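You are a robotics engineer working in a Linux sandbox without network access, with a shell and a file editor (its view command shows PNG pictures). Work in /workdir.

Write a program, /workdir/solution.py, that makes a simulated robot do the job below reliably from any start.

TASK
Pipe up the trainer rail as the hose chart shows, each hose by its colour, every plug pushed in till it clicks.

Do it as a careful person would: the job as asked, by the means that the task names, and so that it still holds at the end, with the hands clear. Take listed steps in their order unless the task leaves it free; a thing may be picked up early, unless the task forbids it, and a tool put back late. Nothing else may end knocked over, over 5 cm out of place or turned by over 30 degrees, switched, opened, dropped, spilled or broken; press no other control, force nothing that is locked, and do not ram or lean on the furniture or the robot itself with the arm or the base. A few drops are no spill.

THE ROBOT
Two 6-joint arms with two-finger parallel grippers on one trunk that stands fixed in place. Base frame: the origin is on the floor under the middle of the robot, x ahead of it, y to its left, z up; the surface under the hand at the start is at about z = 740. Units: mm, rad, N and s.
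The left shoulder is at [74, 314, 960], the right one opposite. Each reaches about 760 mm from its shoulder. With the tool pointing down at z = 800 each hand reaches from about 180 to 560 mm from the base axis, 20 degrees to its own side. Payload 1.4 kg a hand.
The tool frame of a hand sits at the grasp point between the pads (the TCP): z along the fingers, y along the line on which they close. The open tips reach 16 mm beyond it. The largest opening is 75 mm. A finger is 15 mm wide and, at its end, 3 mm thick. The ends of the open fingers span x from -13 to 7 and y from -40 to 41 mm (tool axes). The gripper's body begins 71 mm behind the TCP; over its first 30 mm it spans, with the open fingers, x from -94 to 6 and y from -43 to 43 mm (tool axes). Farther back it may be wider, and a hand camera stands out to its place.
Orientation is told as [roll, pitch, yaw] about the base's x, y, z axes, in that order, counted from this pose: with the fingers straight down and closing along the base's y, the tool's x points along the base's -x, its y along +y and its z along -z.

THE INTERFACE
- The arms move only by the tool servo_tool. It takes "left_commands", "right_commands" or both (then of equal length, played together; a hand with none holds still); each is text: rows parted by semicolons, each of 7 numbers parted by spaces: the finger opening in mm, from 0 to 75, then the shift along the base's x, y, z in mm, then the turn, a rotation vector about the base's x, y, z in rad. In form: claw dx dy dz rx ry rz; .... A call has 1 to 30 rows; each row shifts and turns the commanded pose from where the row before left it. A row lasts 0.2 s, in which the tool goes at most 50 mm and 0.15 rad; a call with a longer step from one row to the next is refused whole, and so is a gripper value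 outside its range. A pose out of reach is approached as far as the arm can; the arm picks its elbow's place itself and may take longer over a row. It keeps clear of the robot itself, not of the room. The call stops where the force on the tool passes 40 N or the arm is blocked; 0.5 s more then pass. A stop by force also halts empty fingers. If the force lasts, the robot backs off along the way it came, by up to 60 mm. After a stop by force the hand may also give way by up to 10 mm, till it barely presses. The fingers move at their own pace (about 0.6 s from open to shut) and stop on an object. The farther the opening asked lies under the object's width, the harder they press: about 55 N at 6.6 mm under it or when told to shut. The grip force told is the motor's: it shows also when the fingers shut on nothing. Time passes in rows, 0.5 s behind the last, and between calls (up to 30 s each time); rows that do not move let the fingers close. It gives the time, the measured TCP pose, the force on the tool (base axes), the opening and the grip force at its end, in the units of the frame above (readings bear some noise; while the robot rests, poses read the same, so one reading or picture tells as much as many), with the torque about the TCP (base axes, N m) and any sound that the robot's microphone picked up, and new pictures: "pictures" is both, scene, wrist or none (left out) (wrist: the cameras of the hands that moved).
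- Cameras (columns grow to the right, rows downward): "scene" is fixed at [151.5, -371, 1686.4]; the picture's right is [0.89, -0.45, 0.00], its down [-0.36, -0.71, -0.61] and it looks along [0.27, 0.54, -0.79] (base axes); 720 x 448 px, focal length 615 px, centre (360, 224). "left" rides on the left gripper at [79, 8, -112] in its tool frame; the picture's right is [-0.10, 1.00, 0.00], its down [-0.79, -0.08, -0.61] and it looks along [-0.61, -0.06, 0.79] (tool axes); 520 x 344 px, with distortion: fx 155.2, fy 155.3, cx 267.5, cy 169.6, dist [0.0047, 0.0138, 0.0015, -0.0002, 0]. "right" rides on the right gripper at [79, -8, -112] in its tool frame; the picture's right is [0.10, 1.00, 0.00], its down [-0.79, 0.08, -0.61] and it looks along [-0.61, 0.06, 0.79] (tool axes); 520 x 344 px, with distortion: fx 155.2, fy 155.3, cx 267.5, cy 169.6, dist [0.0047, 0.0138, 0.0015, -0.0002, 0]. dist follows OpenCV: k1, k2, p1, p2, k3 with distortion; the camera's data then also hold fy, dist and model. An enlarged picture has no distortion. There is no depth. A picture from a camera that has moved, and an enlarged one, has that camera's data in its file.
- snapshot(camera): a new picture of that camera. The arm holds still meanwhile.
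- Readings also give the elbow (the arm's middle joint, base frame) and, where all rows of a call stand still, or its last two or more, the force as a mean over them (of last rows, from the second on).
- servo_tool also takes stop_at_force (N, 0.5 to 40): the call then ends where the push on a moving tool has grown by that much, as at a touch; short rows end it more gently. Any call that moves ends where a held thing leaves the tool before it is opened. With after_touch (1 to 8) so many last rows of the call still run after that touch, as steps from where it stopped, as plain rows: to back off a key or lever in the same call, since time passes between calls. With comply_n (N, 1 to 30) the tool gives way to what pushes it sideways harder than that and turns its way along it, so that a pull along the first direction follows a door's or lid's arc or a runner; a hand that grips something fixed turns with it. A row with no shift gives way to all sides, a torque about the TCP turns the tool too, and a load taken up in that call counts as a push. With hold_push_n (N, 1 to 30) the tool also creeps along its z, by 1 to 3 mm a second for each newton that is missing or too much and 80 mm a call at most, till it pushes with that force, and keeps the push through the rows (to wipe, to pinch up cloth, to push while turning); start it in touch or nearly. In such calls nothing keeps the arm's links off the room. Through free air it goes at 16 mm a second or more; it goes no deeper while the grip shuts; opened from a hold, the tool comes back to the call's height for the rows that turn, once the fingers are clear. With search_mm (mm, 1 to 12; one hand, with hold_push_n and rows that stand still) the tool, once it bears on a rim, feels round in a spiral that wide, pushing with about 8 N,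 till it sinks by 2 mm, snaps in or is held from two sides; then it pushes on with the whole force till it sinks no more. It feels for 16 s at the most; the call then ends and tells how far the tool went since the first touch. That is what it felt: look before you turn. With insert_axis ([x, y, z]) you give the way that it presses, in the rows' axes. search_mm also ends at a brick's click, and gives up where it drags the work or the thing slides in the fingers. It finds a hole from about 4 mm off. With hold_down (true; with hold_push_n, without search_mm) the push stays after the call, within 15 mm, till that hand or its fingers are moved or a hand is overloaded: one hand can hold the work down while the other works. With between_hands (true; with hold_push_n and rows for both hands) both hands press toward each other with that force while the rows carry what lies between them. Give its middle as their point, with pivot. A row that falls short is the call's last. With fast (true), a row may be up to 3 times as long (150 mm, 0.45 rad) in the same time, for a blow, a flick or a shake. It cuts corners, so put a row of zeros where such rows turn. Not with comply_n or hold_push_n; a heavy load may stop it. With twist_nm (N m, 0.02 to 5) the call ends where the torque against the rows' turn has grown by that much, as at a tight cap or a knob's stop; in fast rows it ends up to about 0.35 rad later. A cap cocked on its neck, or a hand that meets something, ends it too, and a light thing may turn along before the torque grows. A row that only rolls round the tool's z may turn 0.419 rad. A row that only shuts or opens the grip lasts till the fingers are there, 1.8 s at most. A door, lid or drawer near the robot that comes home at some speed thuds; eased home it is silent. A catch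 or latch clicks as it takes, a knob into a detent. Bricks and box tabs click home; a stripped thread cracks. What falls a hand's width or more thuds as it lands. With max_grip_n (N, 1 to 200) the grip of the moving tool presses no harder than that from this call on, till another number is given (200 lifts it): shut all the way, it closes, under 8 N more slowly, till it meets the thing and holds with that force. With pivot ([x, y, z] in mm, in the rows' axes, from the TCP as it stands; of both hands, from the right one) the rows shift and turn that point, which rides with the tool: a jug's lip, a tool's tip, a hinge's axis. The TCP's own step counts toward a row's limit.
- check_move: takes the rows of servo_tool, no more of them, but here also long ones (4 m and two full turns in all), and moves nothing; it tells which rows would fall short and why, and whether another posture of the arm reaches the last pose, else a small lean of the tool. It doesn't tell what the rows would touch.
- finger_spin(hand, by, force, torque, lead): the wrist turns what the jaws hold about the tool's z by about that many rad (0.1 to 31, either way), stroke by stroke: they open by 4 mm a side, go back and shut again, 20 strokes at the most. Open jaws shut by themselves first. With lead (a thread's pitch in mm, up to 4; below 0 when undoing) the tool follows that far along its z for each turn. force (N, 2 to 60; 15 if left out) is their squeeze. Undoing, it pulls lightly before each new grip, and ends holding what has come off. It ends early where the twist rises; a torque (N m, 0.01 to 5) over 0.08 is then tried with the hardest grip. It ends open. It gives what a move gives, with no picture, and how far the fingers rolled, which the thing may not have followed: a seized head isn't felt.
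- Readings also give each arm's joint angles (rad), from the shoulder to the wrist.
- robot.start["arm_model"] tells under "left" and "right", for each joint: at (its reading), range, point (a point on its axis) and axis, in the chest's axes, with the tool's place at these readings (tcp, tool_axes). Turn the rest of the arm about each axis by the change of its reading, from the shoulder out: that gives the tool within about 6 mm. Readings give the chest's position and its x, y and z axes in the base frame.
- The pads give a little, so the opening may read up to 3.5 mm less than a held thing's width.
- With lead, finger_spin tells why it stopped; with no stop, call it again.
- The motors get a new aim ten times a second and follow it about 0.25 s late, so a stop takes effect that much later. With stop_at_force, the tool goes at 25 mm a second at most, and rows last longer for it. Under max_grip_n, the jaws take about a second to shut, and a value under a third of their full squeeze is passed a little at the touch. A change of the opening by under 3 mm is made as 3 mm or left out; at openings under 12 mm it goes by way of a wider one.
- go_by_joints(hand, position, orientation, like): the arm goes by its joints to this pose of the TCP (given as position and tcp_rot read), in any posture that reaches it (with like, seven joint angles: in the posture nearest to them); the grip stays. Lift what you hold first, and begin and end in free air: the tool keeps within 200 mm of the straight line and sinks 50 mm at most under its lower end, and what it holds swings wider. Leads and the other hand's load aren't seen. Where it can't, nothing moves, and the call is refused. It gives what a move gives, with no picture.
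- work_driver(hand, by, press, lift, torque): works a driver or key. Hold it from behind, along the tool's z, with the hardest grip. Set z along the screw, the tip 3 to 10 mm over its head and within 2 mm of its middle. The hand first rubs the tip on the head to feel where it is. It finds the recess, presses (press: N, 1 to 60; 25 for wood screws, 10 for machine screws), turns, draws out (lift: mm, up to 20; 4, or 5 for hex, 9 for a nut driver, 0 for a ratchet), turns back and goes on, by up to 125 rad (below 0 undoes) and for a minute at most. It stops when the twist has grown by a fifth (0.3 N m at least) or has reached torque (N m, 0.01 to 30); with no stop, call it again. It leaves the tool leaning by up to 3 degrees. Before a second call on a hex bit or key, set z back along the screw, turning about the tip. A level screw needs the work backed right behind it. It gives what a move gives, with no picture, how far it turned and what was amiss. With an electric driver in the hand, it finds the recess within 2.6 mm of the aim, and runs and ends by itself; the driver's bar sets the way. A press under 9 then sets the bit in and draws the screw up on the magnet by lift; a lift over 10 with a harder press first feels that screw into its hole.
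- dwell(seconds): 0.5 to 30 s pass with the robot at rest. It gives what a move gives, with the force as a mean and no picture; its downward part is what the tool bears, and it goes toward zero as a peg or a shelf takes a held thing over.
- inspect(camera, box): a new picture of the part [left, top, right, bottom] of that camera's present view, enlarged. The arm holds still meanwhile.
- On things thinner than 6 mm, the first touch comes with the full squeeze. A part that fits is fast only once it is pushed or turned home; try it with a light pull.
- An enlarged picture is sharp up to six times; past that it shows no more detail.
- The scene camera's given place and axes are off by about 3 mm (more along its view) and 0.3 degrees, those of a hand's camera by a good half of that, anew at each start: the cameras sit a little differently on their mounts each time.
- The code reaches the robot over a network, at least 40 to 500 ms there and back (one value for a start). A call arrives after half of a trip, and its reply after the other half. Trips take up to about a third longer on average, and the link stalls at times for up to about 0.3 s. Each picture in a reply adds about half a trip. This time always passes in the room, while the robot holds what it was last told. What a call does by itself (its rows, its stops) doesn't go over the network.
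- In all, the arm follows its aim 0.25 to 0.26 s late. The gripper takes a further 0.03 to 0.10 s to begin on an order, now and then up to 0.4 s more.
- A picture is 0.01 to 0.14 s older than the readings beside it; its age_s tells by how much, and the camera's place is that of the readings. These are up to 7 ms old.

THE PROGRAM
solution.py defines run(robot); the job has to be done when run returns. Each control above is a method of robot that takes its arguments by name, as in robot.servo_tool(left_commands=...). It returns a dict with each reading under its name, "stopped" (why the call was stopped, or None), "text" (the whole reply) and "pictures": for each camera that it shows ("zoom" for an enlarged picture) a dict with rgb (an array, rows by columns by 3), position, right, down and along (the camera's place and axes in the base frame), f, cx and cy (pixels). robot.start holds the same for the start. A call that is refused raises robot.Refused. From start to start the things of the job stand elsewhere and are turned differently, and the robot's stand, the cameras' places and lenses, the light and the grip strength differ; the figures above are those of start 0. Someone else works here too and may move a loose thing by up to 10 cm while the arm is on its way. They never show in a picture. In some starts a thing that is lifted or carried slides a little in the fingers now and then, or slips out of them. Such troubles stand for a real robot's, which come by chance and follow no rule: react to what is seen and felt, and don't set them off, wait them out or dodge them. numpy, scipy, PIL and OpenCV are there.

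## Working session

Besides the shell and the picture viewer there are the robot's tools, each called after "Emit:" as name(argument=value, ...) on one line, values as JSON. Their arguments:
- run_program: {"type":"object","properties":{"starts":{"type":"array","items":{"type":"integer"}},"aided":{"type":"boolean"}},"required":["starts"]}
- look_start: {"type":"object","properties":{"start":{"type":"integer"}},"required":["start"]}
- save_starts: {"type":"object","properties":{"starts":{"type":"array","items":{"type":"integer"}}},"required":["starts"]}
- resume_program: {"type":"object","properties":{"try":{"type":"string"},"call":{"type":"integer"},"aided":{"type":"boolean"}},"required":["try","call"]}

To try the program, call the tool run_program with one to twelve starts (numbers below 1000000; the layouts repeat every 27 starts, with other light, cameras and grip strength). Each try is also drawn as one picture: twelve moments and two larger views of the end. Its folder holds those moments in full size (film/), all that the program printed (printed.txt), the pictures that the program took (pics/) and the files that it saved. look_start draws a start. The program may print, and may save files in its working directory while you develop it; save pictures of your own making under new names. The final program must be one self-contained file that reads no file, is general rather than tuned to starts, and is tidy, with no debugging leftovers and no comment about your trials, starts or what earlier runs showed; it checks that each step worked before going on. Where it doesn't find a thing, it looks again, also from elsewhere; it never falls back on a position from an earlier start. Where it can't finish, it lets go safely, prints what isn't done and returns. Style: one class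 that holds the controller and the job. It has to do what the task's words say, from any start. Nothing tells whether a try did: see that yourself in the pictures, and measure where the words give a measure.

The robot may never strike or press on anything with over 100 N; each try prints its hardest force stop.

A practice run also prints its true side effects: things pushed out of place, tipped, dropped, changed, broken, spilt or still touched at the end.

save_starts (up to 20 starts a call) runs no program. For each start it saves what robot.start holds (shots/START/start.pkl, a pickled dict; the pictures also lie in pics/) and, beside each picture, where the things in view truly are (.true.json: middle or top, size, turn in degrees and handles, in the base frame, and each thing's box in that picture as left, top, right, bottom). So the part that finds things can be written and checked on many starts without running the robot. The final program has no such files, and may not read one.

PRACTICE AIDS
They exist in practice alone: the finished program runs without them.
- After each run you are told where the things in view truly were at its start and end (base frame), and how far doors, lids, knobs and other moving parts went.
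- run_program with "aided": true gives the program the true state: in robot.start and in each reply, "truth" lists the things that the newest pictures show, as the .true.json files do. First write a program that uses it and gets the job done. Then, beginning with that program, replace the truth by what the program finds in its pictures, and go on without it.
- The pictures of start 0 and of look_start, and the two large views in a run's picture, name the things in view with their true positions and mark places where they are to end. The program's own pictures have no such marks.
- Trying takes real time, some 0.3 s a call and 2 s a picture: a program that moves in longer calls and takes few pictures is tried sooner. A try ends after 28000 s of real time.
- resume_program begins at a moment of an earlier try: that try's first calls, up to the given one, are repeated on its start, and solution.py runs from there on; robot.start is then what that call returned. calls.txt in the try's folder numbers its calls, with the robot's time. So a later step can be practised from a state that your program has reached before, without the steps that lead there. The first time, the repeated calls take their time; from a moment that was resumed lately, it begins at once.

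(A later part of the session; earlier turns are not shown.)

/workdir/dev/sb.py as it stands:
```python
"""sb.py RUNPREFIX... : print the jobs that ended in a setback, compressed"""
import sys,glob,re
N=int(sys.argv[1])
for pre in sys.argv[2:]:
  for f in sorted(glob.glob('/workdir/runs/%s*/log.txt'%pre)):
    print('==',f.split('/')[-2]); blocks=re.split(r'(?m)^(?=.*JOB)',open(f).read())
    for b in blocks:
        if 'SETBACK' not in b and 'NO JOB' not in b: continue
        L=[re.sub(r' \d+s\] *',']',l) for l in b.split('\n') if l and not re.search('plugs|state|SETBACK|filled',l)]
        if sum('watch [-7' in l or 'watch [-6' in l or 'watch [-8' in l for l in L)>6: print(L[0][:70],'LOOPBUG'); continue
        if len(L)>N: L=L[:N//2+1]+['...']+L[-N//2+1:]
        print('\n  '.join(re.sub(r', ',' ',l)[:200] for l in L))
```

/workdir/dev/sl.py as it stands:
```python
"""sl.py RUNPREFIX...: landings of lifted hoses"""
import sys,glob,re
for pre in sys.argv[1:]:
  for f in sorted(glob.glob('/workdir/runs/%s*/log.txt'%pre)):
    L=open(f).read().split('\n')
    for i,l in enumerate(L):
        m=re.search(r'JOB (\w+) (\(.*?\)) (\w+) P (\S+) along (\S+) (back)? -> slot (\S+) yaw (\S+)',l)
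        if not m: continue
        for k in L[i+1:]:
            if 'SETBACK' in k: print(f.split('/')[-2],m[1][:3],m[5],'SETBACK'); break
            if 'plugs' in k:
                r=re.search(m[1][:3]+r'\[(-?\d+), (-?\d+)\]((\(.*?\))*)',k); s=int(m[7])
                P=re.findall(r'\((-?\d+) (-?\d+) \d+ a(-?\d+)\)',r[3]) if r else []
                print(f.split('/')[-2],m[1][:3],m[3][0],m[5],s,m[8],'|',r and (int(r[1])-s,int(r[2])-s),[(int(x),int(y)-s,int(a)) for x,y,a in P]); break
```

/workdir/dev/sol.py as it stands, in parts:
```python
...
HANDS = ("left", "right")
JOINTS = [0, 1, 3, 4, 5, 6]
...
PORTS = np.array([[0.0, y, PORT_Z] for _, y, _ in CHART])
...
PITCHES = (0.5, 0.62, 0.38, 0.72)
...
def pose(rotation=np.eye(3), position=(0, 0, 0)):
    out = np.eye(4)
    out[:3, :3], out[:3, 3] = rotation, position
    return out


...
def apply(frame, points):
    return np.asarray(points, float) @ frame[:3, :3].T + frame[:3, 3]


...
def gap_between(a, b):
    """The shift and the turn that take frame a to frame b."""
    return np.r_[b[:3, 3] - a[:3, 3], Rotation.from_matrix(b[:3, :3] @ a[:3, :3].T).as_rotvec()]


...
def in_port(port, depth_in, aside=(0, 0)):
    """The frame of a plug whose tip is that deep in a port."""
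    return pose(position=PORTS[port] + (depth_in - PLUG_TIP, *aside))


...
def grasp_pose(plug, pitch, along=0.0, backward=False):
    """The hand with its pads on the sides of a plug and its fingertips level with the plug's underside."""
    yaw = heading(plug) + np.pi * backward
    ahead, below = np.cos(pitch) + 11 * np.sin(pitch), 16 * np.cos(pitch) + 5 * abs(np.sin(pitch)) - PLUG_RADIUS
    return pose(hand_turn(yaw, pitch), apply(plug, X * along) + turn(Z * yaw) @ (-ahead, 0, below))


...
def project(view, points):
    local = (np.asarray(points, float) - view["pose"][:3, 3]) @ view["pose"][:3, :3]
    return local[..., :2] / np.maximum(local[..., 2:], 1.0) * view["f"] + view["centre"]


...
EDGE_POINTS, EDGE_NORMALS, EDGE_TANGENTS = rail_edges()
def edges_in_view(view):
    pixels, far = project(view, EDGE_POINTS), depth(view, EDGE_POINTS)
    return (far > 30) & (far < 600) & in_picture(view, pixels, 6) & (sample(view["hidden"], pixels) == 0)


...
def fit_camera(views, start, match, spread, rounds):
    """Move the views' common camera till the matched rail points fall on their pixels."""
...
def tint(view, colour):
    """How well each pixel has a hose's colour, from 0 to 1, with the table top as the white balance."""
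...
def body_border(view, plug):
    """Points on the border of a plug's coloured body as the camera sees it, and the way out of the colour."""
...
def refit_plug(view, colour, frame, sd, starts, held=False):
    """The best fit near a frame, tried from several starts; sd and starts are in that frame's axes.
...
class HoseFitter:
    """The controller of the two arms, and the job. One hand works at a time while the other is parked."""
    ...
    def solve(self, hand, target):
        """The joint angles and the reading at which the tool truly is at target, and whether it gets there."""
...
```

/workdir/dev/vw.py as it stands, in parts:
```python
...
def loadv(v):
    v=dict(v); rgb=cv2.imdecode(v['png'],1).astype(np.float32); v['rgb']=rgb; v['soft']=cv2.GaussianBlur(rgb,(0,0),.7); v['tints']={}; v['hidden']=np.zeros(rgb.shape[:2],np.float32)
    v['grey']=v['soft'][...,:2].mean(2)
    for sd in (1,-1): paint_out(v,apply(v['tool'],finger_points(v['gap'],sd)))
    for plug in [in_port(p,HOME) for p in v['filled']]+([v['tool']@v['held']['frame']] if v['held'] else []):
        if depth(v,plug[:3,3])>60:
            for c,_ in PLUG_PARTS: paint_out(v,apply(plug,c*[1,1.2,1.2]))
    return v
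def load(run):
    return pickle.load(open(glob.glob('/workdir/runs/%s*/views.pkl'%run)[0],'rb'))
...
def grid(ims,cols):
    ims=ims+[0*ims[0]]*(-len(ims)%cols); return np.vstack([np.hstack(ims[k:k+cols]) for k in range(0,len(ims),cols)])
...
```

Emit:
run_program(starts=[44,34,38,35,36,37,39,40])

```text
start 44: the program ran to its end; ended at 668 s after 558 calls; force stops 0; side effects: none; picture: runs/030_start44/film.png
truly, at the start (base frame, mm): red hose middle [427.0, -116.0, 762.0]; red hose plug middle [472.0, -72.0, 748.0], turned -73.0 degrees; red hose plug middle [506.0, -182.0, 748.0], turned -73.0 degrees; blue hose middle [414.0, 388.0, 744.0]; blue hose plug middle [524.0, 407.0, 748.0], turned -112.0 degrees; blue hose plug middle [481.0, 299.0, 748.0], turned -112.0 degrees; yellow hose middle [343.0, 184.0, 744.0]; yellow hose plug middle [454.0, 192.0, 748.0], turned -117.0 degrees; yellow hose plug middle [401.0, 89.0, 748.0], turned -117.0 degrees; green hose middle [373.0, -342.0, 744.0]; green hose plug middle [483.0, -324.0, 748.0], turned -112.0 degrees; green hose plug middle [440.0, -432.0, 748.0], turned -112.0 degrees; black hose middle [342.0, -10.0, 744.0]; black hose plug middle [453.0, 1.0, 748.0], turned -116.0 degrees; black hose plug middle [403.0, -103.0, 748.0], turned -116.0 degrees
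truly, at the end (base frame, mm): red hose middle [473.0, 310.0, 794.0]; red hose plug middle [531.0, 330.0, 782.0], turned -90.0 degrees; red hose plug middle [531.0, 230.0, 782.0], turned -90.0 degrees; blue hose middle [438.0, 114.0, 768.0]; blue hose plug middle [531.0, 180.0, 782.0], turned -90.0 degrees; blue hose plug middle [531.0, 50.0, 782.0], turned -90.0 degrees; yellow hose middle [447.0, 31.0, 769.0]; yellow hose plug middle [531.0, 130.0, 782.0], turned -90.0 degrees; yellow hose plug middle [531.0, -70.0, 782.0], turned -91.0 degrees; green hose middle [448.0, -100.0, 766.0]; green hose plug middle [531.0, 0.0, 782.0], turned -90.0 degrees; green hose plug middle [531.0, -200.0, 782.0], turned -90.0 degrees; black hose middle [446.0, -220.0, 776.0]; black hose plug middle [531.0, -320.0, 782.0], turned 90.0 degrees; black hose plug middle [531.0, -120.0, 782.0], turned 90.0 degrees
[558 668s] filled 10 setbacks 1 shifts 5 sounds snapsnapsnapsnapsnapsnapsnapsnapsnapsnap cpu 33

start 34: the program ran to its end; ended at 756 s after 458 calls; force stops 0; side effects: none; picture: runs/030_start34/film.png
truly, at the start (base frame, mm): red hose middle [414.0, 10.0, 744.0]; red hose plug middle [497.0, 85.0, 748.0], turned -79.0 degrees; red hose plug middle [519.0, -29.0, 748.0], turned -79.0 degrees; blue hose middle [294.0, 274.0, 744.0]; blue hose plug middle [397.0, 321.0, 748.0], turned -96.0 degrees; blue hose plug middle [379.0, 204.0, 748.0], turned -96.0 degrees; yellow hose middle [371.0, 243.0, 744.0]; yellow hose plug middle [466.0, 301.0, 748.0], turned -90.0 degrees; yellow hose plug middle [466.0, 185.0, 748.0], turned -90.0 degrees; green hose middle [337.0, -231.0, 744.0]; green hose plug middle [389.0, -133.0, 748.0], turned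 -59.0 degrees; green hose plug middle [448.0, -232.0, 748.0], turned -59.0 degrees; black hose middle [414.0, -55.0, 746.0]; black hose plug middle [502.0, 12.0, 748.0], turned -84.0 degrees; black hose plug middle [514.0, -103.0, 748.0], turned -84.0 degrees
truly, at the end (base frame, mm): red hose middle [437.0, 330.0, 766.0]; red hose plug middle [531.0, 380.0, 782.0], turned -90.0 degrees; red hose plug middle [531.0, 280.0, 782.0], turned -90.0 degrees; blue hose middle [438.0, 164.0, 768.0]; blue hose plug middle [531.0, 230.0, 782.0], turned -90.0 degrees; blue hose plug middle [531.0, 100.0, 782.0], turned -90.0 degrees; yellow hose middle [447.0, 80.0, 769.0]; yellow hose plug middle [531.0, -20.0, 782.0], turned -90.0 degrees; green hose middle [448.0, -50.0, 766.0]; green hose plug middle [531.0, 50.0, 782.0], turned -90.0 degrees; green hose plug middle [531.0, -150.0, 782.0], turned -90.0 degrees; black hose middle [447.0, -170.0, 770.0]; black hose plug middle [531.0, -70.0, 782.0], turned -90.0 degrees; black hose plug middle [531.0, -270.0, 782.0], turned -90.0 degrees
[458 756s] filled 10 setbacks 0 shifts 2 sounds snapsnapsnapsnapsnapsnapsnapsnapsnapsnap cpu 26

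start 38: the program ran to its end; ended at 614 s after 512 calls; force stops 0; side effects: none; picture: runs/030_start38/film.png
truly, at the start (base frame, mm): red hose middle [355.0, 62.0, 749.0]; red hose plug middle [459.0, 115.0, 748.0], turned -99.0 degrees; red hose plug middle [441.0, 1.0, 748.0], turned -99.0 degrees; blue hose middle [283.0, 164.0, 746.0]; blue hose plug middle [368.0, 236.0, 748.0], turned -81.0 degrees; blue hose plug middle [387.0, 121.0, 748.0], turned -82.0 degrees; yellow hose middle [328.0, 115.0, 744.0]; yellow hose plug middle [431.0, 159.0, 748.0], turned -98.0 degrees; yellow hose plug middle [414.0, 44.0, 748.0], turned -98.0 degrees; green hose middle [239.0, -395.0, 743.0]; green hose plug middle [336.0, -340.0, 748.0], turned -92.0 degrees; green hose plug middle [332.0, -456.0, 748.0], turned -92.0 degrees; black hose middle [350.0, -136.0, 744.0]; black hose plug middle [433.0, -62.0, 748.0], turned -80.0 degrees; black hose plug middle [454.0, -176.0, 748.0], turned -80.0 degrees
truly, at the end (base frame, mm): red hose middle [387.0, 219.0, 770.0]; red hose plug middle [481.0, 280.0, 782.0], turned -90.0 degrees; red hose plug middle [481.0, 180.0, 782.0], turned -90.0 degrees; blue hose middle [388.0, 65.0, 768.0]; blue hose plug middle [481.0, 130.0, 782.0], turned -90.0 degrees; blue hose plug middle [481.0, 0.0, 782.0], turned -90.0 degrees; yellow hose middle [397.0, -20.0, 768.0]; yellow hose plug middle [481.0, 80.0, 782.0], turned -90.0 degrees; yellow hose plug middle [481.0, -120.0, 782.0], turned -91.0 degrees; green hose middle [398.0, -150.0, 769.0]; green hose plug middle [481.0, -250.0, 782.0], turned 90.0 degrees; green hose plug middle [481.0, -50.0, 782.0], turned 90.0 degrees; black hose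 middle [397.0, -270.0, 767.0]; black hose plug middle [481.0, -170.0, 782.0], turned -90.0 degrees; black hose plug middle [481.0, -370.0, 782.0], turned -90.0 degrees
[512 614s] filled 10 setbacks 1 shifts 4 sounds snapsnapsnapsnapsnapsnapsnapsnapsnapsnap cpu 31

start 35: the program ran to its end; ended at 613 s after 498 calls; force stops 0; side effects: none; picture: runs/030_start35/film.png
truly, at the start (base frame, mm): red hose middle [409.0, 40.0, 749.0]; red hose plug middle [510.0, 49.0, 748.0], turned -109.0 degrees; red hose plug middle [472.0, -60.0, 748.0], turned -109.0 degrees; blue hose middle [392.0, 510.0, 744.0]; blue hose plug middle [503.0, 520.0, 748.0], turned -116.0 degrees; blue hose plug middle [452.0, 416.0, 748.0], turned -116.0 degrees; yellow hose middle [404.0, 182.0, 744.0]; yellow hose plug middle [503.0, 235.0, 748.0], turned -93.0 degrees; yellow hose plug middle [496.0, 119.0, 748.0], turned -93.0 degrees; green hose middle [417.0, -345.0, 744.0]; green hose plug middle [477.0, -252.0, 748.0], turned -64.0 degrees; green hose plug middle [528.0, -356.0, 748.0], turned -64.0 degrees; black hose middle [342.0, -122.0, 744.0]; black hose plug middle [389.0, -21.0, 748.0], turned -56.0 degrees; black hose plug middle [453.0, -118.0, 748.0], turned -56.0 degrees
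truly, at the end (base frame, mm): red hose middle [438.0, 396.0, 770.0]; red hose plug middle [531.0, 430.0, 782.0], turned -90.0 degrees; red hose plug middle [531.0, 330.0, 782.0], turned -90.0 degrees; blue hose middle [438.0, 214.0, 769.0]; blue hose plug middle [531.0, 280.0, 782.0], turned -90.0 degrees; blue hose plug middle [531.0, 150.0, 782.0], turned -90.0 degrees; yellow hose middle [447.0, 130.0, 770.0]; yellow hose plug middle [531.0, 230.0, 782.0], turned -90.0 degrees; yellow hose plug middle [531.0, 30.0, 782.0], turned -90.0 degrees; green hose middle [446.0, -2.0, 768.0]; green hose plug middle [530.0, 99.0, 782.0], turned -89.0 degrees; green hose plug middle [531.0, -100.0, 782.0], turned -90.0 degrees; black hose middle [447.0, -120.0, 767.0]; black hose plug middle [531.0, -20.0, 782.0], turned -90.0 degrees; black hose plug middle [531.0, -220.0, 782.0], turned -90.0 degrees
[498 613s] filled 10 setbacks 1 shifts 3 sounds snapsnapsnapsnapsnapsnapsnapsnapsnapsnap cpu 30

start 36: the program ran to its end; ended at 564 s after 444 calls; force stops 0; side effects: none; picture: runs/030_start36/film.png
truly, at the start (base frame, mm): red hose middle [311.0, 81.0, 744.0]; red hose plug middle [416.0, 120.0, 748.0], turned -101.0 degrees; red hose plug middle [393.0, 6.0, 748.0], turned -101.0 degrees; blue hose middle [296.0, 274.0, 744.0]; blue hose plug middle [381.0, 347.0, 748.0], turned -81.0 degrees; blue hose plug middle [400.0, 232.0, 748.0], turned -81.0 degrees; yellow hose middle [281.0, 197.0, 746.0]; yellow hose plug middle [354.0, 281.0, 748.0], turned -73.0 degrees; yellow hose plug middle [390.0, 171.0, 748.0], turned -72.0 degrees; green hose middle [352.0, -327.0, 744.0]; green hose plug middle [453.0, -279.0, 748.0],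 turned -96.0 degrees; green hose plug middle [440.0, -395.0, 748.0], turned -96.0 degrees; black hose middle [350.0, -145.0, 744.0]; black hose plug middle [420.0, -58.0, 748.0], turned -70.0 degrees; black hose plug middle [459.0, -167.0, 748.0], turned -70.0 degrees
truly, at the end (base frame, mm): red hose middle [387.0, 330.0, 765.0]; red hose plug middle [481.0, 380.0, 782.0], turned -90.0 degrees; red hose plug middle [481.0, 280.0, 782.0], turned -90.0 degrees; blue hose middle [388.0, 164.0, 768.0]; blue hose plug middle [481.0, 230.0, 782.0], turned -90.0 degrees; blue hose plug middle [481.0, 100.0, 782.0], turned -90.0 degrees; yellow hose middle [397.0, 78.0, 770.0]; yellow hose plug middle [481.0, 180.0, 782.0], turned -90.0 degrees; yellow hose plug middle [481.0, -20.0, 782.0], turned -90.0 degrees; green hose middle [397.0, -50.0, 770.0]; green hose plug middle [481.0, 50.0, 782.0], turned -90.0 degrees; green hose plug middle [481.0, -150.0, 782.0], turned -90.0 degrees; black hose middle [397.0, -170.0, 767.0]; black hose plug middle [481.0, -70.0, 782.0], turned -90.0 degrees; black hose plug middle [481.0, -270.0, 782.0], turned -90.0 degrees
[444 564s] filled 10 setbacks 0 shifts 2 sounds snapsnapsnapsnapsnapsnapsnapsnapsnapsnap cpu 26

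start 37: the program ran to its end; ended at 801 s after 604 calls; force stops 0; side effects: none; picture: runs/030_start37/film.png
truly, at the start (base frame, mm): red hose middle [406.0, 21.0, 744.0]; red hose plug middle [480.0, 105.0, 748.0], turned -73.0 degrees; red hose plug middle [514.0, -6.0, 748.0], turned -73.0 degrees; blue hose middle [461.0, 584.0, 744.0]; blue hose plug middle [573.0, 579.0, 748.0], turned -124.0 degrees; blue hose plug middle [508.0, 483.0, 748.0], turned -124.0 degrees; yellow hose middle [335.0, 238.0, 744.0]; yellow hose plug middle [440.0, 276.0, 748.0], turned -102.0 degrees; yellow hose plug middle [416.0, 162.0, 748.0], turned -102.0 degrees; green hose middle [351.0, -160.0, 744.0]; green hose plug middle [458.0, -129.0, 748.0], turned -105.0 degrees; green hose plug middle [429.0, -241.0, 748.0], turned -105.0 degrees; black hose middle [351.0, 23.0, 746.0]; black hose plug middle [466.0, 34.0, 748.0], turned -112.0 degrees; black hose plug middle [413.0, -60.0, 748.0], turned -108.0 degrees
truly, at the end (base frame, mm): red hose middle [437.0, 430.0, 765.0]; red hose plug middle [531.0, 480.0, 782.0], turned -90.0 degrees; red hose plug middle [531.0, 380.0, 782.0], turned -90.0 degrees; blue hose middle [438.0, 265.0, 767.0]; blue hose plug middle [531.0, 330.0, 782.0], turned -90.0 degrees; blue hose plug middle [531.0, 200.0, 782.0], turned -90.0 degrees; yellow hose middle [448.0, 180.0, 766.0]; yellow hose plug middle [531.0, 280.0, 782.0], turned -90.0 degrees; yellow hose plug middle [531.0, 80.0, 782.0], turned -90.0 degrees; green hose middle [447.0, 50.0, 769.0]; green hose plug middle [531.0, 150.0, 782.0], turned -90.0 degrees; green hose plug middle [531.0, -50.0, 782.0], turned -90.0 degrees; black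 hose middle [446.0, -69.0, 776.0]; black hose plug middle [531.0, -170.0, 782.0], turned 90.0 degrees; black hose plug middle [531.0, 30.0, 782.0], turned 90.0 degrees; hose chart middle [785.0, 177.0, 873.0], turned -95.0 degrees
[604 801s] filled 10 setbacks 4 shifts 4 sounds snapsnapsnapsnapsnapsnapsnapsnapsnapsnap cpu 32

start 39: the program ran to its end; ended at 553 s after 466 calls; force stops 0; side effects: none; picture: runs/030_start39/film.png
truly, at the start (base frame, mm): red hose middle [399.0, 218.0, 744.0]; red hose plug middle [506.0, 248.0, 748.0], turned -107.0 degrees; red hose plug middle [474.0, 136.0, 748.0], turned -105.0 degrees; blue hose middle [447.0, 511.0, 744.0]; blue hose plug middle [555.0, 541.0, 748.0], turned -106.0 degrees; blue hose plug middle [523.0, 429.0, 748.0], turned -106.0 degrees; yellow hose middle [383.0, 257.0, 746.0]; yellow hose plug middle [465.0, 324.0, 748.0], turned -85.0 degrees; yellow hose plug middle [490.0, 214.0, 748.0], turned -84.0 degrees; green hose middle [402.0, -300.0, 744.0]; green hose plug middle [465.0, -208.0, 748.0], turned -65.0 degrees; green hose plug middle [513.0, -313.0, 748.0], turned -65.0 degrees; black hose middle [354.0, -55.0, 744.0]; black hose plug middle [458.0, -14.0, 748.0], turned -100.0 degrees; black hose plug middle [438.0, -129.0, 748.0], turned -100.0 degrees
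truly, at the end (base frame, mm): red hose middle [437.0, 380.0, 765.0]; red hose plug middle [531.0, 430.0, 782.0], turned -90.0 degrees; red hose plug middle [531.0, 330.0, 782.0], turned -90.0 degrees; blue hose middle [438.0, 215.0, 767.0]; blue hose plug middle [531.0, 280.0, 782.0], turned -90.0 degrees; blue hose plug middle [531.0, 150.0, 782.0], turned -90.0 degrees; yellow hose middle [448.0, 130.0, 767.0]; yellow hose plug middle [531.0, 230.0, 782.0], turned -90.0 degrees; yellow hose plug middle [531.0, 30.0, 782.0], turned -90.0 degrees; green hose middle [447.0, 0.0, 770.0]; green hose plug middle [531.0, 100.0, 782.0], turned -90.0 degrees; green hose plug middle [531.0, -100.0, 782.0], turned -90.0 degrees; black hose middle [446.0, -120.0, 775.0]; black hose plug middle [531.0, -220.0, 782.0], turned 90.0 degrees; black hose plug middle [531.0, -20.0, 782.0], turned 90.0 degrees
[466 553s] filled 10 setbacks 0 shifts 4 sounds snapsnapsnapsnapsnapsnapsnapsnapsnapsnap cpu 28

start 40: the program ran to its end; ended at 560 s after 453 calls; force stops 0; side effects: none; picture: runs/030_start40/film.png
truly, at the start (base frame, mm): red hose middle [302.0, -77.0, 744.0]; red hose plug middle [362.0, 17.0, 748.0], turned -64.0 degrees; red hose plug middle [413.0, -88.0, 748.0], turned -64.0 degrees; blue hose middle [397.0, 357.0, 744.0]; blue hose plug middle [507.0, 372.0, 748.0], turned -114.0 degrees; blue hose plug middle [460.0, 266.0, 748.0], turned -114.0 degrees; yellow hose middle [342.0, 75.0, 744.0]; yellow hose plug middle [407.0, 157.0, 748.0], turned -64.0 degrees; yellow hose plug middle [458.0, 53.0, 748.0], turned -64.0 degrees; green hose middle [243.0, -267.0, 743.0]; green hose plug middle [348.0, -229.0, 748.0], turned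 -102.0 degrees; green hose plug middle [325.0, -344.0, 748.0], turned -102.0 degrees; black hose middle [352.0, -262.0, 744.0]; black hose plug middle [448.0, -205.0, 748.0], turned -91.0 degrees; black hose plug middle [446.0, -321.0, 748.0], turned -91.0 degrees
truly, at the end (base frame, mm): red hose middle [386.0, 230.0, 773.0]; red hose plug middle [481.0, 180.0, 782.0], turned 90.0 degrees; red hose plug middle [481.0, 280.0, 782.0], turned 90.0 degrees; blue hose middle [388.0, 64.0, 769.0]; blue hose plug middle [481.0, 130.0, 782.0], turned -90.0 degrees; blue hose plug middle [481.0, 0.0, 782.0], turned -90.0 degrees; yellow hose middle [397.0, -13.0, 770.0]; yellow hose plug middle [481.0, 80.0, 782.0], turned -90.0 degrees; yellow hose plug middle [481.0, -120.0, 782.0], turned -90.0 degrees; green hose middle [397.0, -150.0, 769.0]; green hose plug middle [481.0, -50.0, 782.0], turned -90.0 degrees; green hose plug middle [481.0, -250.0, 782.0], turned -90.0 degrees; black hose middle [397.0, -270.0, 766.0]; black hose plug middle [481.0, -170.0, 782.0], turned -90.0 degrees; black hose plug middle [481.0, -370.0, 782.0], turned -90.0 degrees
[453 560s] filled 10 setbacks 0 shifts 3 sounds snapsnapsnapsnapsnapsnapsnapsnapsnapsnap cpu 29
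```

```bash
cd /workdir; python3 dev/sb.py 10 030; python3 dev/sl.py 030 | cut -c5-; for f in runs/030*/log.txt; do echo $f $(grep "depth" $f | awk '{print $4":"$5}' | tr '\n' ' '); done
```

```text
== 030_start34
== 030_start35
[271]JOB yellow (-51 -311 7 a-4) left P 0.62 along 0  -> 6 cost 2 cpu 0.0
  [278]servo pick lag [6.0 -3.0 20.0] F [-8.3 2.3 11.9] []
  [279]pick False reg 206/216 d0.9 gap 0.0 tool (-57 -314 19 a176) pad [3.2 0.1 2.1]
== 030_start36
== 030_start37
[392]JOB black (-98 -744 5 a-5) right P 0.5 along 0  -> 7 cost 0 cpu 0.0
  [399]pick True reg 42/43 d1.0 gap 14.2 tool (-106 -742 18 a176) pad [-1.0 -0.0 1.2]
  [406]watch None share 0.37 reg 128/145 d1.4 pad [-1.0 -0.0 1.2] P 0.50 trim [0.0 0.0 0.0]
  [408]servo carry lag [-2.0 -4.0 -10.0] F [-0.4 0.2 -0.6] []
[438]JOB black (-96 -621 5 a2) right P 0.5 along 0  -> 9 cost 0 cpu 0.0
  [444]pick True reg 71/91 d0.6 gap 14.2 tool (-104 -621 18 a-179) pad [-0.7 -0.1 1.6]
  [449]watch None share 0.24 reg 110/116 d0.7 pad [-0.7 -0.1 1.6] P 0.50 trim [0.0 0.0 0.0]
[495]JOB black (-106 -644 5 a-49) right P 0.5 along 0  -> 9 cost 8 cpu 0.0
  [501]pick True reg 27/27 d1.0 gap 14.0 tool (-112 -640 18 a129) pad [-0.1 -0.0 1.4]
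  [502]servo carry lag [-5.0 -2.0 -8.0] F [-0.2 -0.2 -1.7] []
  [506]watch None share 0.36 reg 97/105 d0.9 pad [-0.1 -0.0 1.4] P 0.50 trim [0.0 0.0 0.0]
  [508]servo carry lag [-4.0 -2.0 -8.0] F [-2.2 0.0 0.5] []
[520]JOB black (-106 -668 4 a-56) right P 0.62 along -4  -> 9 cost 35 cpu 0.1
  [526]pick True reg 36/36 d1.3 gap 14.0 tool (-114 -661 18 a123) pad [-2.8 -0.0 1.9]
  [531]watch None share 0.30 reg 84/94 d0.9 pad [-2.8 -0.0 1.9] P 0.62 trim [0.0 0.0 0.0]
== 030_start38
[369]JOB blue (-59 -234 7 a6) left P 0.5 along 0  -> 4 cost 13 cpu 0.0
  [375]pick True reg 126/141 d0.9 gap 14.5 tool (-67 -238 16 a-174) pad [0.8 -0.1 -3.1]
  [380]watch [-16.9 -1.0 -1.0] share 0.43 reg 168/193 d0.4 pad [0.0 -0.7 -5.1] P 0.68 trim [0.0 0.0 0.0]
== 030_start39
== 030_start40
== 030_start44
[325]NO JOB
  [326]servo survey lag [0.0 0.0 0.0] F [-12.1 11.3 -3.4] ["left hand out of reach approached as far as the arm can: row 1 (row 1: the arm can't take that pose from this posture; short by 25.0 mm and 0.
  [328]depth 3 None share 0.00 reg FAIL 14/34 d0.0
  [330]servo depth lag [8.0 -3.0 16.0] F [-0.7 0.4 -0.3] []
  [332]depth 3 None share 0.00 reg FAIL 6/12 d0.0
  [333]servo depth lag [3.0 -3.0 15.0] F [-2.4 0.8 -0.2] []
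  [336]depth 3 None share 0.00 reg 337/341 d1.2
  [340]depth 3 None share 0.00 reg 342/355 d1.1
[488]JOB red (-99 48 6 a73) left P 0.5 along 0  -> 0 cost 0 cpu 0.0
  [492]pick False reg 45/45 d1.0 gap 27.6 tool (-102 42 57 a-107) pad None
start34 bla r r160 -760 1.6 | (-56, 55) [(-92, 43, -11), (-84, -41, 13)]
start34 red l r160 50 -1.6 | (-58, 53) [(-86, -35, 19), (-89, 47, -8)]
start35 blu l r160 -100 1.6 | (-60, 53) [(-97, -59, 4), (-85, 24, -24)]
start35 red l r160 50 1.6 | (-74, 44) [(-91, -62, 20), (-93, 39, 5)]
start35 gre r r150 -380 1.6 | (-53, 62) [(-77, -31, 18), (-93, 61, -4)]
start36 red l r170 60 1.6 | (-67, 46) [(-92, 26, -19), (-80, -58, 8)]
start36 gre r r160 -340 1.6 | (-52, 60) [(-82, 46, -13), (-90, -36, 14)]
start37 bla r r135 -790 1.6 | (-60, 50) [(-80, -28, 23), (-103, 46, -4)]
start37 red l r160 -490 -1.6 | (-46, 55) [(-92, 9, 40), (-87, 43, -13)]
start37 red l r160 -60 -1.6 | (-55, 59) [(-87, -28, 20), (-95, 56, -4)]
start37 bla r 0 -620 0.0 | (-4, 95) [(-83, 50, -27), (-96, -1, 2)]
start38 red l r170 50 -1.6 | (-39, 55) [(-101, -17, 13), (-76, 38, -27)]
start38 bla r r160 -480 1.6 | (-56, 57) [(-81, -39, 14), (-93, 47, -11)]
start38 gre r 0 -330 0.0 | (-14, 99) [(-102, -14, -7), (-78, 51, -29)]
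start39 blu l r160 -10 1.6 | (-47, 55) [(-92, -2, 36), (-95, 37, -17)]
start39 red l r170 140 1.6 | (-63, 45) [(-97, 33, -13), (-85, -29, 27)]
start39 gre r r160 -650 -1.6 | (-51, 61) [(-96, 58, -5), (-76, -28, 17)]
start39 bla r 0 -790 0.0 | (-17, 84) [(-101, -16, 1), (-89, 50, -20)]
start40 blu l r140 -30 -1.6 | (-56, 56) [(-95, -55, 1), (-82, 13, -34)]
start40 red l 0 120 0.0 | (-13, 94) [(-98, -13, -2), (-83, 54, -25)]
start40 gre r 0 -360 0.0 | (-69, 56) [(-109, -69, 0), (-95, 55, -1)]
start44 gre r r160 -620 1.6 | (-59, 55) [(-94, -57, 4), (-82, 32, -19)]
start44 bla r 0 -770 0.0 | (-45, 58) [(-97, -34, 8), (-97, 46, -8)]
start44 blu l r160 0 1.6 | (-55, 50) [(-87, -38, 17), (-85, 24, -20)]
start44 red l 0 140 0.0 | (-60, 59) [(-175, -47, -28), (-103, 50, -18)]
runs/030_start34/log.txt 5:15.0 8:15.4 7:15.2 9:15.0 6:14.8 3:14.8 4:15.0 2:15.0 1:15.2 0:15.2 0:15.1 1:15.1 2:15.0 3:15.0 4:15.3 5:15.1 6:15.1 depth:lag 7:15.3 8:15.3 9:15.1
runs/030_start35/log.txt 9:15.3 7:14.8 8:15.3 5:15.6 6:15.0 3:15.4 4:15.2 2:15.2 1:15.2 0:15.1 0:15.1 1:14.7 2:15.4 3:15.4 4:15.1 5:14.2 6:14.9 7:15.2 8:15.3 9:15.4
runs/030_start36/log.txt 9:15.1 7:15.2 8:15.4 5:15.3 6:14.9 3:14.7 4:15.0 2:15.1 1:15.1 0:15.3 0:15.3 1:15.0 2:15.0 3:14.7 4:14.1 5:15.3 6:15.2 7:15.2 8:15.4 9:15.1
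runs/030_start37/log.txt 6:15.1 3:14.9 4:15.4 2:15.6 1:15.2 0:15.5 5:15.3 8:15.3 7:15.0 9:15.2 9:15.1 8:15.0 7:15.0 6:15.1 depth:lag depth:lag 5:15.2 depth:lag 4:15.3 3:15.1 2:15.4 1:14.9 0:15.7
runs/030_start38/log.txt 9:15.3 7:15.3 8:15.7 5:15.5 6:14.4 3:14.8 2:15.1 4:15.1 1:14.7 0:15.0 0:15.1 1:14.9 2:15.2 3:14.8 4:14.9 5:15.5 6:14.6 7:15.0 8:15.1 9:15.4
runs/030_start39/log.txt 3:15.0 6:14.9 4:15.2 2:15.2 1:15.1 0:15.3 5:15.1 8:15.2 7:14.8 9:15.2 9:15.2 8:15.2 7:14.9 6:15.1 5:14.9 4:15.0 3:14.8 2:15.2 1:15.0 0:15.1
runs/030_start40/log.txt 9:14.7 7:15.0 8:15.4 5:15.4 6:15.2 3:14.9 4:15.2 2:15.2 1:15.4 0:15.5 0:15.5 1:15.4 2:15.2 3:15.1 4:15.3 5:15.3 depth:lag 6:15.4 7:15.0 8:15.2 9:14.9
runs/030_start44/log.txt 5:14.9 8:15.0 7:15.2 9:15.2 6:8.2 6:None depth:lag depth:lag 6:15.0 3:None depth:lag 3:None depth:lag 3:None 3:None 3:15.3 4:14.8 2:15.4 1:15.6 0:15.3 0:15.1 1:15.5 2:15.4 3:15.3 4:14.2 5:14.9 6:14.9 7:15.1 8:15.0 9:15.2
```

```bash
cd /workdir; awk '/^\[2[6-9][0-9] |^\[3[0-4][0-9] /' runs/030_start44/log.txt | cut -c1-420 | tail -42; cd dev; python3 vw.py 030_start37 calls 405 448 530
```

```text
[261 345s] --- state 18
[273 357s] plugs red[80, 199](-175 93 6 a-28)(-103 190 7 a-18) blu[-55, 50](-87 -38 5 a16)(-85 23 6 a-20) yel[-238, -91](-145 -238 6 a-27)(-92 -135 6 a-27) missing 0
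[273 357s] JOB yellow (-145 -238 6 a-27) left P 0.5 along 0  -> 6 cost 0 cpu 0.0
[278 362s]   pick True reg 162/186 d0.3 gap 14.2 tool (-150 -238 19 a153) pad [3.5, 0.0, -0.3]
[284 369s]   watch [-16.6, -1.3, 0.5] share 0.88 reg 156/167 d2.3 pad [3.1, -2.0, -0.9] P 0.51 trim [0.0, 0.0, 0.0]
[287 370s]   watch [-6.3, -2.8, 0.9] share 0.89 reg 145/155 d0.9 pad [2.9, -2.0, -1.2] P 0.51 trim [0.0, 0.0, 0.0]
[290 374s]   watch [8.7, -0.1, 0.6] share 0.86 reg 130/139 d2.0 pad [3.2, -2.3, -0.7] P 0.50 trim [0.0, 2.0, -0.6]
[291 378s]   servo push lag [2.0, -5.0, 1.0] F [-3.4, 3.7, -0.9] ['heard: snap']
[291 378s]   push (21, -4, 0) True tip [15.4, -2.9, 1.5]
[296 382s]   depth 6 8.2 share 0.93 reg 170/179 d1.6
[300 385s]   watch [9.6, 0.8, 1.8] share 0.45 reg 137/142 d2.0 pad [-3.3, -2.2, -3.3] P 0.52 trim [0.0, 0.0, 0.0]
[301 389s]   push (21, -4, 0) False tip [10.5, -0.4, 3.8]
[303 389s]   watch [9.4, 1.3, 1.8] share 0.47 reg 137/145 d1.3 pad [-3.2, -2.6, -2.9] P 0.52 trim [0.0, 0.0, 0.0]
[304 396s]   push (21, -4, 0.04) False tip [10.6, 1.6, 1.5]
[306 396s]   watch [10.2, -0.1, 1.8] share 0.46 reg 146/152 d1.1 pad [-3.0, -1.7, -2.7] P 0.48 trim [0.0, 0.0, 0.0]
[307 398s]   servo push lag [0.0, 0.0, 0.0] F [-3.3, 1.3, 1.7] ['left hand out of reach, approached as far as the arm can: row 6 (row 6: the arm is stretched; short by 17.0 mm and 0.052 rad)', 'stopped in row 7 (left hand): the arm was blocked; the commanded pose is now the measured one']
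[307 398s]   push (22, -2, 0.08) False tip [39.6, -23.9, 48.5]
[309 398s]   watch None share 0.00 reg FAIL 9/13 d0.0 pad [-3.0, -1.7, -2.7] P 0.48 trim [0.0, 0.0, 0.0]
[310 400s]   servo watch lag [4.0, 3.0, -10.0] F [-18.4, 16.1, -3.3] []
[311 400s]   servo watch lag [0.0, 0.0, 0.0] F [-14.5, 12.1, -2.5] ['left hand out of reach, approached as far as the arm can: row 1 (row 1: the arm is stretched; short by 15.0 mm and 0.052 rad)']
[312 401s]   servo watch lag [0.0, 0.0, 0.0] F [-18.3, 15.5, -5.2] ['left hand out of reach, approached as far as the arm can: row 1 (row 1: the arm is stretched; short by 19.0 mm and 0.0 rad)']
[314 401s]   depth 6 None share 0.26 reg FAIL 15/30 d0.0
[315 403s]   servo depth lag [0.0, 0.0, 0.0] F [-12.8, 10.8, -1.9] ['left hand out of reach, approached as far as the arm can: row 1 (row 1: the arm is stretched; short by 19.0 mm and 0.0 rad)']
[316 405s]   servo depth lag [0.0, 0.0, 0.0] F [-1.1, -1.1, 0.1] ['right hand out of reach, approached as far as the arm can: row 9 (row 9: the arm would meet the other arm; short by 21.0 mm and 0.017 rad)']
[318 405s]   depth 6 15.0 share 0.97 reg 178/186 d0.4
[318 405s] --- state 20
[319 407s]   servo survey lag [0.0, 0.0, 0.0] F [-0.2, -0.2, 0.4] ['right hand out of reach, approached as far as the arm can: row 1 (row 1: the arm would meet the other arm; short by 37.0 mm and 0.052 rad)']
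[321 408s]   servo survey lag [0.0, 0.0, 0.0] F [0.1, -0.1, -0.2] ['right hand out of reach, approached as far as the arm can: row 1 (row 1: the arm would meet the other arm; short by 35.0 mm and 0.035 rad)']
[324 412s]   servo survey lag [0.0, 0.0, 0.0] F [-11.3, 9.2, -3.1] ["left hand out of reach, approached as far as the arm can: row 1 (row 1: the arm can't take that pose from this posture; short by 12.0 mm and 0.0 rad)"]
[325 412s] plugs red[80, 199](-175 93 6 a-28)(-103 190 7 a-18) blu[-43, 50](-87 -38 5 a16)(-85 23 6 a-20) yel[-370, -338] missing 1
[325 412s] NO JOB
[326 414s]   servo survey lag [0.0, 0.0, 0.0] F [-12.1, 11.3, -3.4] ["left hand out of reach, approached as far as the arm can: row 1 (row 1: the arm can't take that pose from this posture; short by 25.0 mm and 0.0 rad)"]
[328 414s]   depth 3 None share 0.00 reg FAIL 14/34 d0.0
[330 417s]   servo depth lag [8.0, -3.0, 16.0] F [-0.7, 0.4, -0.3] []
[332 417s]   depth 3 None share 0.00 reg FAIL 6/12 d0.0
[333 419s]   servo depth lag [3.0, -3.0, 15.0] F [-2.4, 0.8, -0.2] []
[336 420s]   depth 3 None share 0.00 reg 337/341 d1.2
[340 422s]   depth 3 None share 0.00 reg 342/355 d1.1
[340 422s] --- state 22
```

View /workdir/dev/m.png

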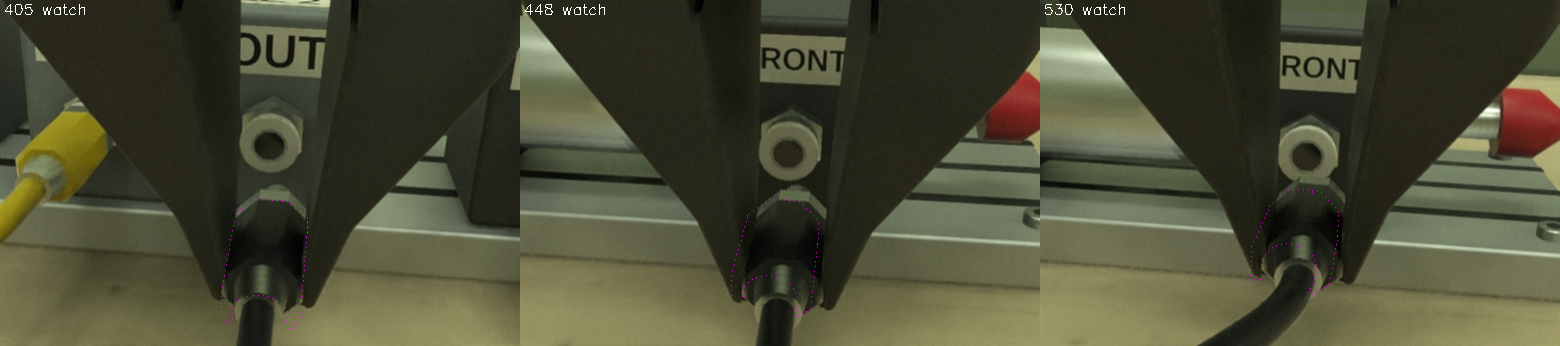

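```bash
cd /workdir/dev; grep -n "^3[01][0-9]\|^29[0-9]" ../runs/030_start44/calls.txt | sed -n '1,3p' | cut -c1-200; python3 vw.py 030_start44 calls 289 295 299 305 308 317; cp m.png m1.png; cat > an8.py <<'E'
from vw import *
ims=[]
for run,calls in (('030_start37',(405,448,505,530)),('028_start34',(206,212)),('027_start4',(401,425))):
    D=load(run)
    for c in calls:
        v=loadv(min(D['views'],key=lambda v:abs(v['call']-c))); exp=v['tool']@v['held']['frame']
        p,s=refit_plug(v,'black',exp,(2.5, 1, 2.5, 0.02, 0.12, 0.03),[np.eye(4)],True)
        cx,cy=project(v,exp[:3,3]).astype(int); im=np.clip(v['rgb']/255,0,1)**.5*255; t=np.repeat(tint(v,'black')[...,None],3,2)*255
        out=[]
        for k,a in enumerate((im,t)):
            a=np.ascontiguousarray(a.astype(np.uint8))
            if k:
                for F,col in((exp,(0,160,255)),(p,(255,0,0))):
                    for q in project(v,apply(F,body_border(v,F)[0])): cv2.circle(a,tuple(int(round(x-.5)) for x in q),0,col,-1)
            a=cv2.getRectSubPix(a,(110,190),(float(cx),float(cy)-5))[::-1,::-1]; out.append(cv2.resize(a,None,fx=1.7,fy=1.7))
        o=np.hstack(out); cv2.putText(o,'%d %.2f'%(c,s),(3,14),0,.5,(255,255,0)); ims.append(o)
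cv2.imwrite('m.png',grid(ims,4)[...,::-1])
E
python3 an8.py
```

```text
290:290 373.8 s inspect
291:291 378.0 s servo_tool
292:292 379.0 s servo_tool
```

View /workdir/dev/m1.png

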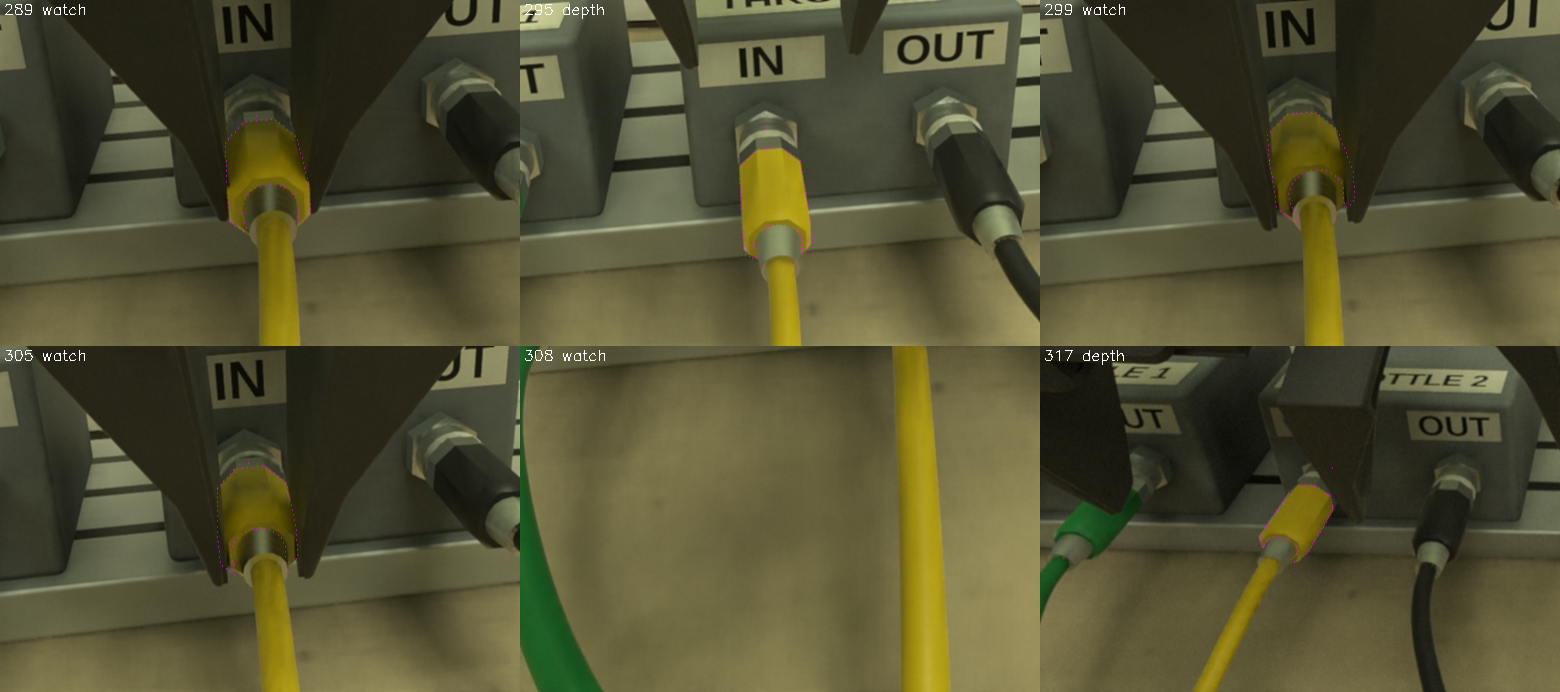

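View /workdir/dev/m.png

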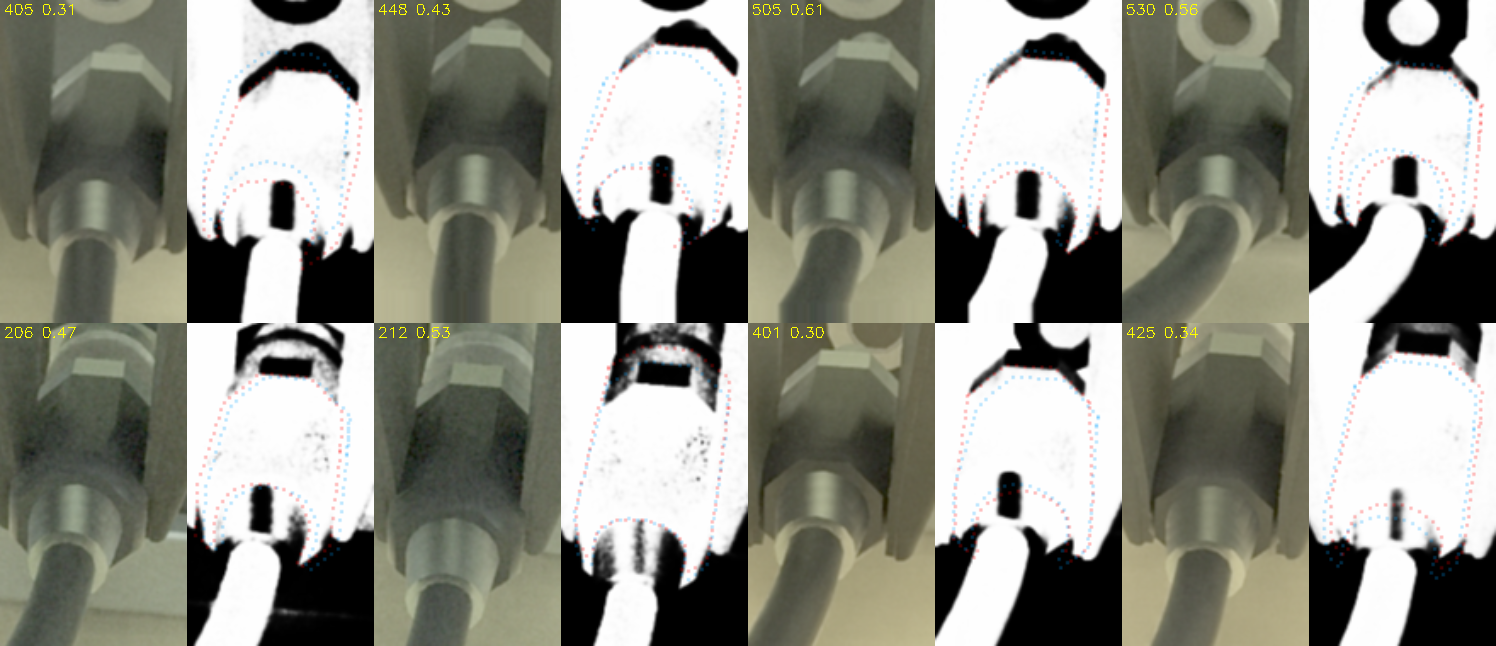

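```bash
cd /workdir/dev; cat > an9.py <<'E'
from vw import *
np.set_printoptions(suppress=True,precision=2,linewidth=200)
D=load('030_start44'); V={v['call']:v for v in D['views']}
a,b=loadv(V[295]),loadv(V[296]); print(a['plug'][:3,3]-PORTS[6]+[32,0,0],gap_between(np.eye(4),a['plug'])[3:], a['pose'][:3,3])
c,i,m=fit_camera([a,b],a['pose'],match_edges,np.diag([8,8,8,.05,.05,.05])**2,(3,2,1.2,.8,.8,.8)); print(gap_between(a['pose'],c),(np.abs(m)<.6).sum(),len(m),m.std())
c0,i,m=fit_camera([a,b],a['pose'],match_edges,np.diag([8,8,8,.05,.05,.05])**2*1e-9,(.8,)); print((np.abs(m)<.6).sum(),len(m),m.std())
p,s=refit_plug(dict(a,pose=c),'yellow',in_port(6,15),(4,.3,.3,.4,.03,.03),[pose(position=-k*X) for k in (0,4,8,12)]); print(p[:3,3]-PORTS[6]+[32,0,0],s)
for k in (0,4,8,12):
    p,s=refit_plug(a,'yellow',in_port(6,15),(4,.3,.3,.4,.03,.03),[pose(position=-k*X)]); print(k,p[:3,3]-PORTS[6]+[32,0,0],s)
s=HoseFitter.__new__(HoseFitter); s.__dict__.update(D['fixed']); s.__dict__.update(D['states'][19])
for hand in HANDS:
  print(hand,np.array(s.arms[hand]['range'])[JOINTS].T)
  for port in range(10):
    print(port,[ (s.solve(hand,grasp_pose(in_port(port,15),p))[0][2].round(2), s.solve(hand,grasp_pose(in_port(port,15),p))[2].item()) for p in PITCHES])
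print(s.errors[:4], s.errors[4:31], s.errors[31:])
E
python3 an9.py | sed 's/np.float64//g'
```

```text
[ 8.24  1.98 -0.51] [-0.04  0.04  0.  ] [-156.93 -394.79  162.87]
[-1.49  0.83 -2.39 -0.   -0.01 -0.  ] 177 181 0.31986872771301583
165 175 0.324268939817968
[ 7.78  2.18 -0.48] 0.8488372093023255
0 [13.22  0.76  0.01] 0.10344827586206896
4 [ 7.92  1.88 -0.19] 0.875
8 [ 8.24  1.98 -0.51] 0.9302325581395349
12 [ 7.84  1.79 -0.3 ] 0.6896551724137931
left [[-2.58 -1.54  0.03 -1.54  0.03 -2.06]
 [ 3.02  2.06  3.05  1.54  3.11  2.06]]
0 [((1.89), True), ((2.04), True), ((1.72), True), ((2.16), True)]
1 [((1.87), True), ((2.02), True), ((1.7), True), ((2.13), True)]
2 [((1.8), True), ((1.95), True), ((1.63), True), ((2.07), True)]
3 [((1.7), True), ((1.85), True), ((1.53), True), ((1.97), True)]
4 [((1.46), True), ((1.62), True), ((1.27), True), ((1.74), True)]
5 [((1.24), True), ((1.42), True), ((1.02), True), ((1.55), True)]
6 [((0.76), True), ((1.02), True), ((0.43), False), ((1.19), True)]
7 [((0.43), False), ((0.43), False), ((0.43), False), ((0.78), True)]
8 [((0.43), False), ((0.43), False), ((0.43), False), ((0.43), False)]
9 [((0.43), False), ((0.43), False), ((0.43), False), ((0.43), False)]
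right [[-2.58 -1.54  0.03 -1.54  0.03 -2.06]
 [ 3.02  2.06  3.05  1.54  3.11  2.06]]
0 [((0.43), False), ((0.43), False), ((0.43), False), ((0.43), False)]
1 [((0.43), False), ((0.43), False), ((0.43), False), ((0.43), False)]
2 [((0.43), False), ((0.43), False), ((0.43), False), ((0.43), False)]
3 [((0.43), False), ((0.43), False), ((0.43), False), ((0.43), False)]
4 [((0.78), True), ((1.05), True), ((0.43), False), ((1.21), True)]
5 [((1.14), True), ((1.33), True), ((0.88), True), ((1.47), True)]
6 [((1.44), True), ((1.61), True), ((1.24), True), ((1.73), True)]
7 [((1.6), True), ((1.76), True), ((1.41), True), ((1.88), True)]
8 [((1.76), True), ((1.91), True), ((1.58), True), ((2.03), True)]
9 [((1.83), True), ((1.98), True), ((1.65), True), ((2.1), True)]
[522.08 341.32 739.35   0.02] [-0.01  0.01  0.    0.07  0.02 -0.    0.   -0.01  0.89 -0.42  0.45  0.   -0.    0.    0.   -1.15 -0.18 -1.29  0.   -0.    0.   -0.    0.    0.   -0.    0.   -0.  ] [ 0.01 -0.    0.    0.02 -0.03  0.01 -0.   -0.01 -0.09 -0.41  0.14  0.    0.    0.    0.    1.53 -0.92 -1.45  0.    0.    0.   -0.   -0.    0.    0.   -0.    0.  ]
```

```bash
cd /workdir/dev; cat > an9.py <<'E'
from vw import *
D=load('030_start44'); V={v['call']:v for v in D['views']}
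ims=[]
last=[v for v in D['views'] if v['tag']=='depth' and 'plug' in v and abs(v['plug'][1,3]+400)<5]
for v in (V[295],last[-1],V[289],V[299]):
    v=loadv(v); cx,cy=project(v,PORTS[6]-8*X); a=cv2.getRectSubPix(np.clip(v['rgb']/255,0,1)**.7*255,(100,130),(float(cx),float(cy))); a=cv2.resize(a,None,fx=3.8,fy=3.8,interpolation=cv2.INTER_CUBIC).clip(0,255).astype(np.uint8)
    for q in project(v,EDGE_POINTS[edges_in_view(dict(v,hidden=0*v['hidden']))]): cv2.circle(a,tuple(int(x) for x in (q-[cx,cy]+[49.5,64.5])*3.8),1,(255,0,255),-1)
    ims.append(a[::-1,::-1])
cv2.imwrite('m.png',grid(ims,4)[...,::-1])
E
python3 an9.py
```

```text
(no output)
```

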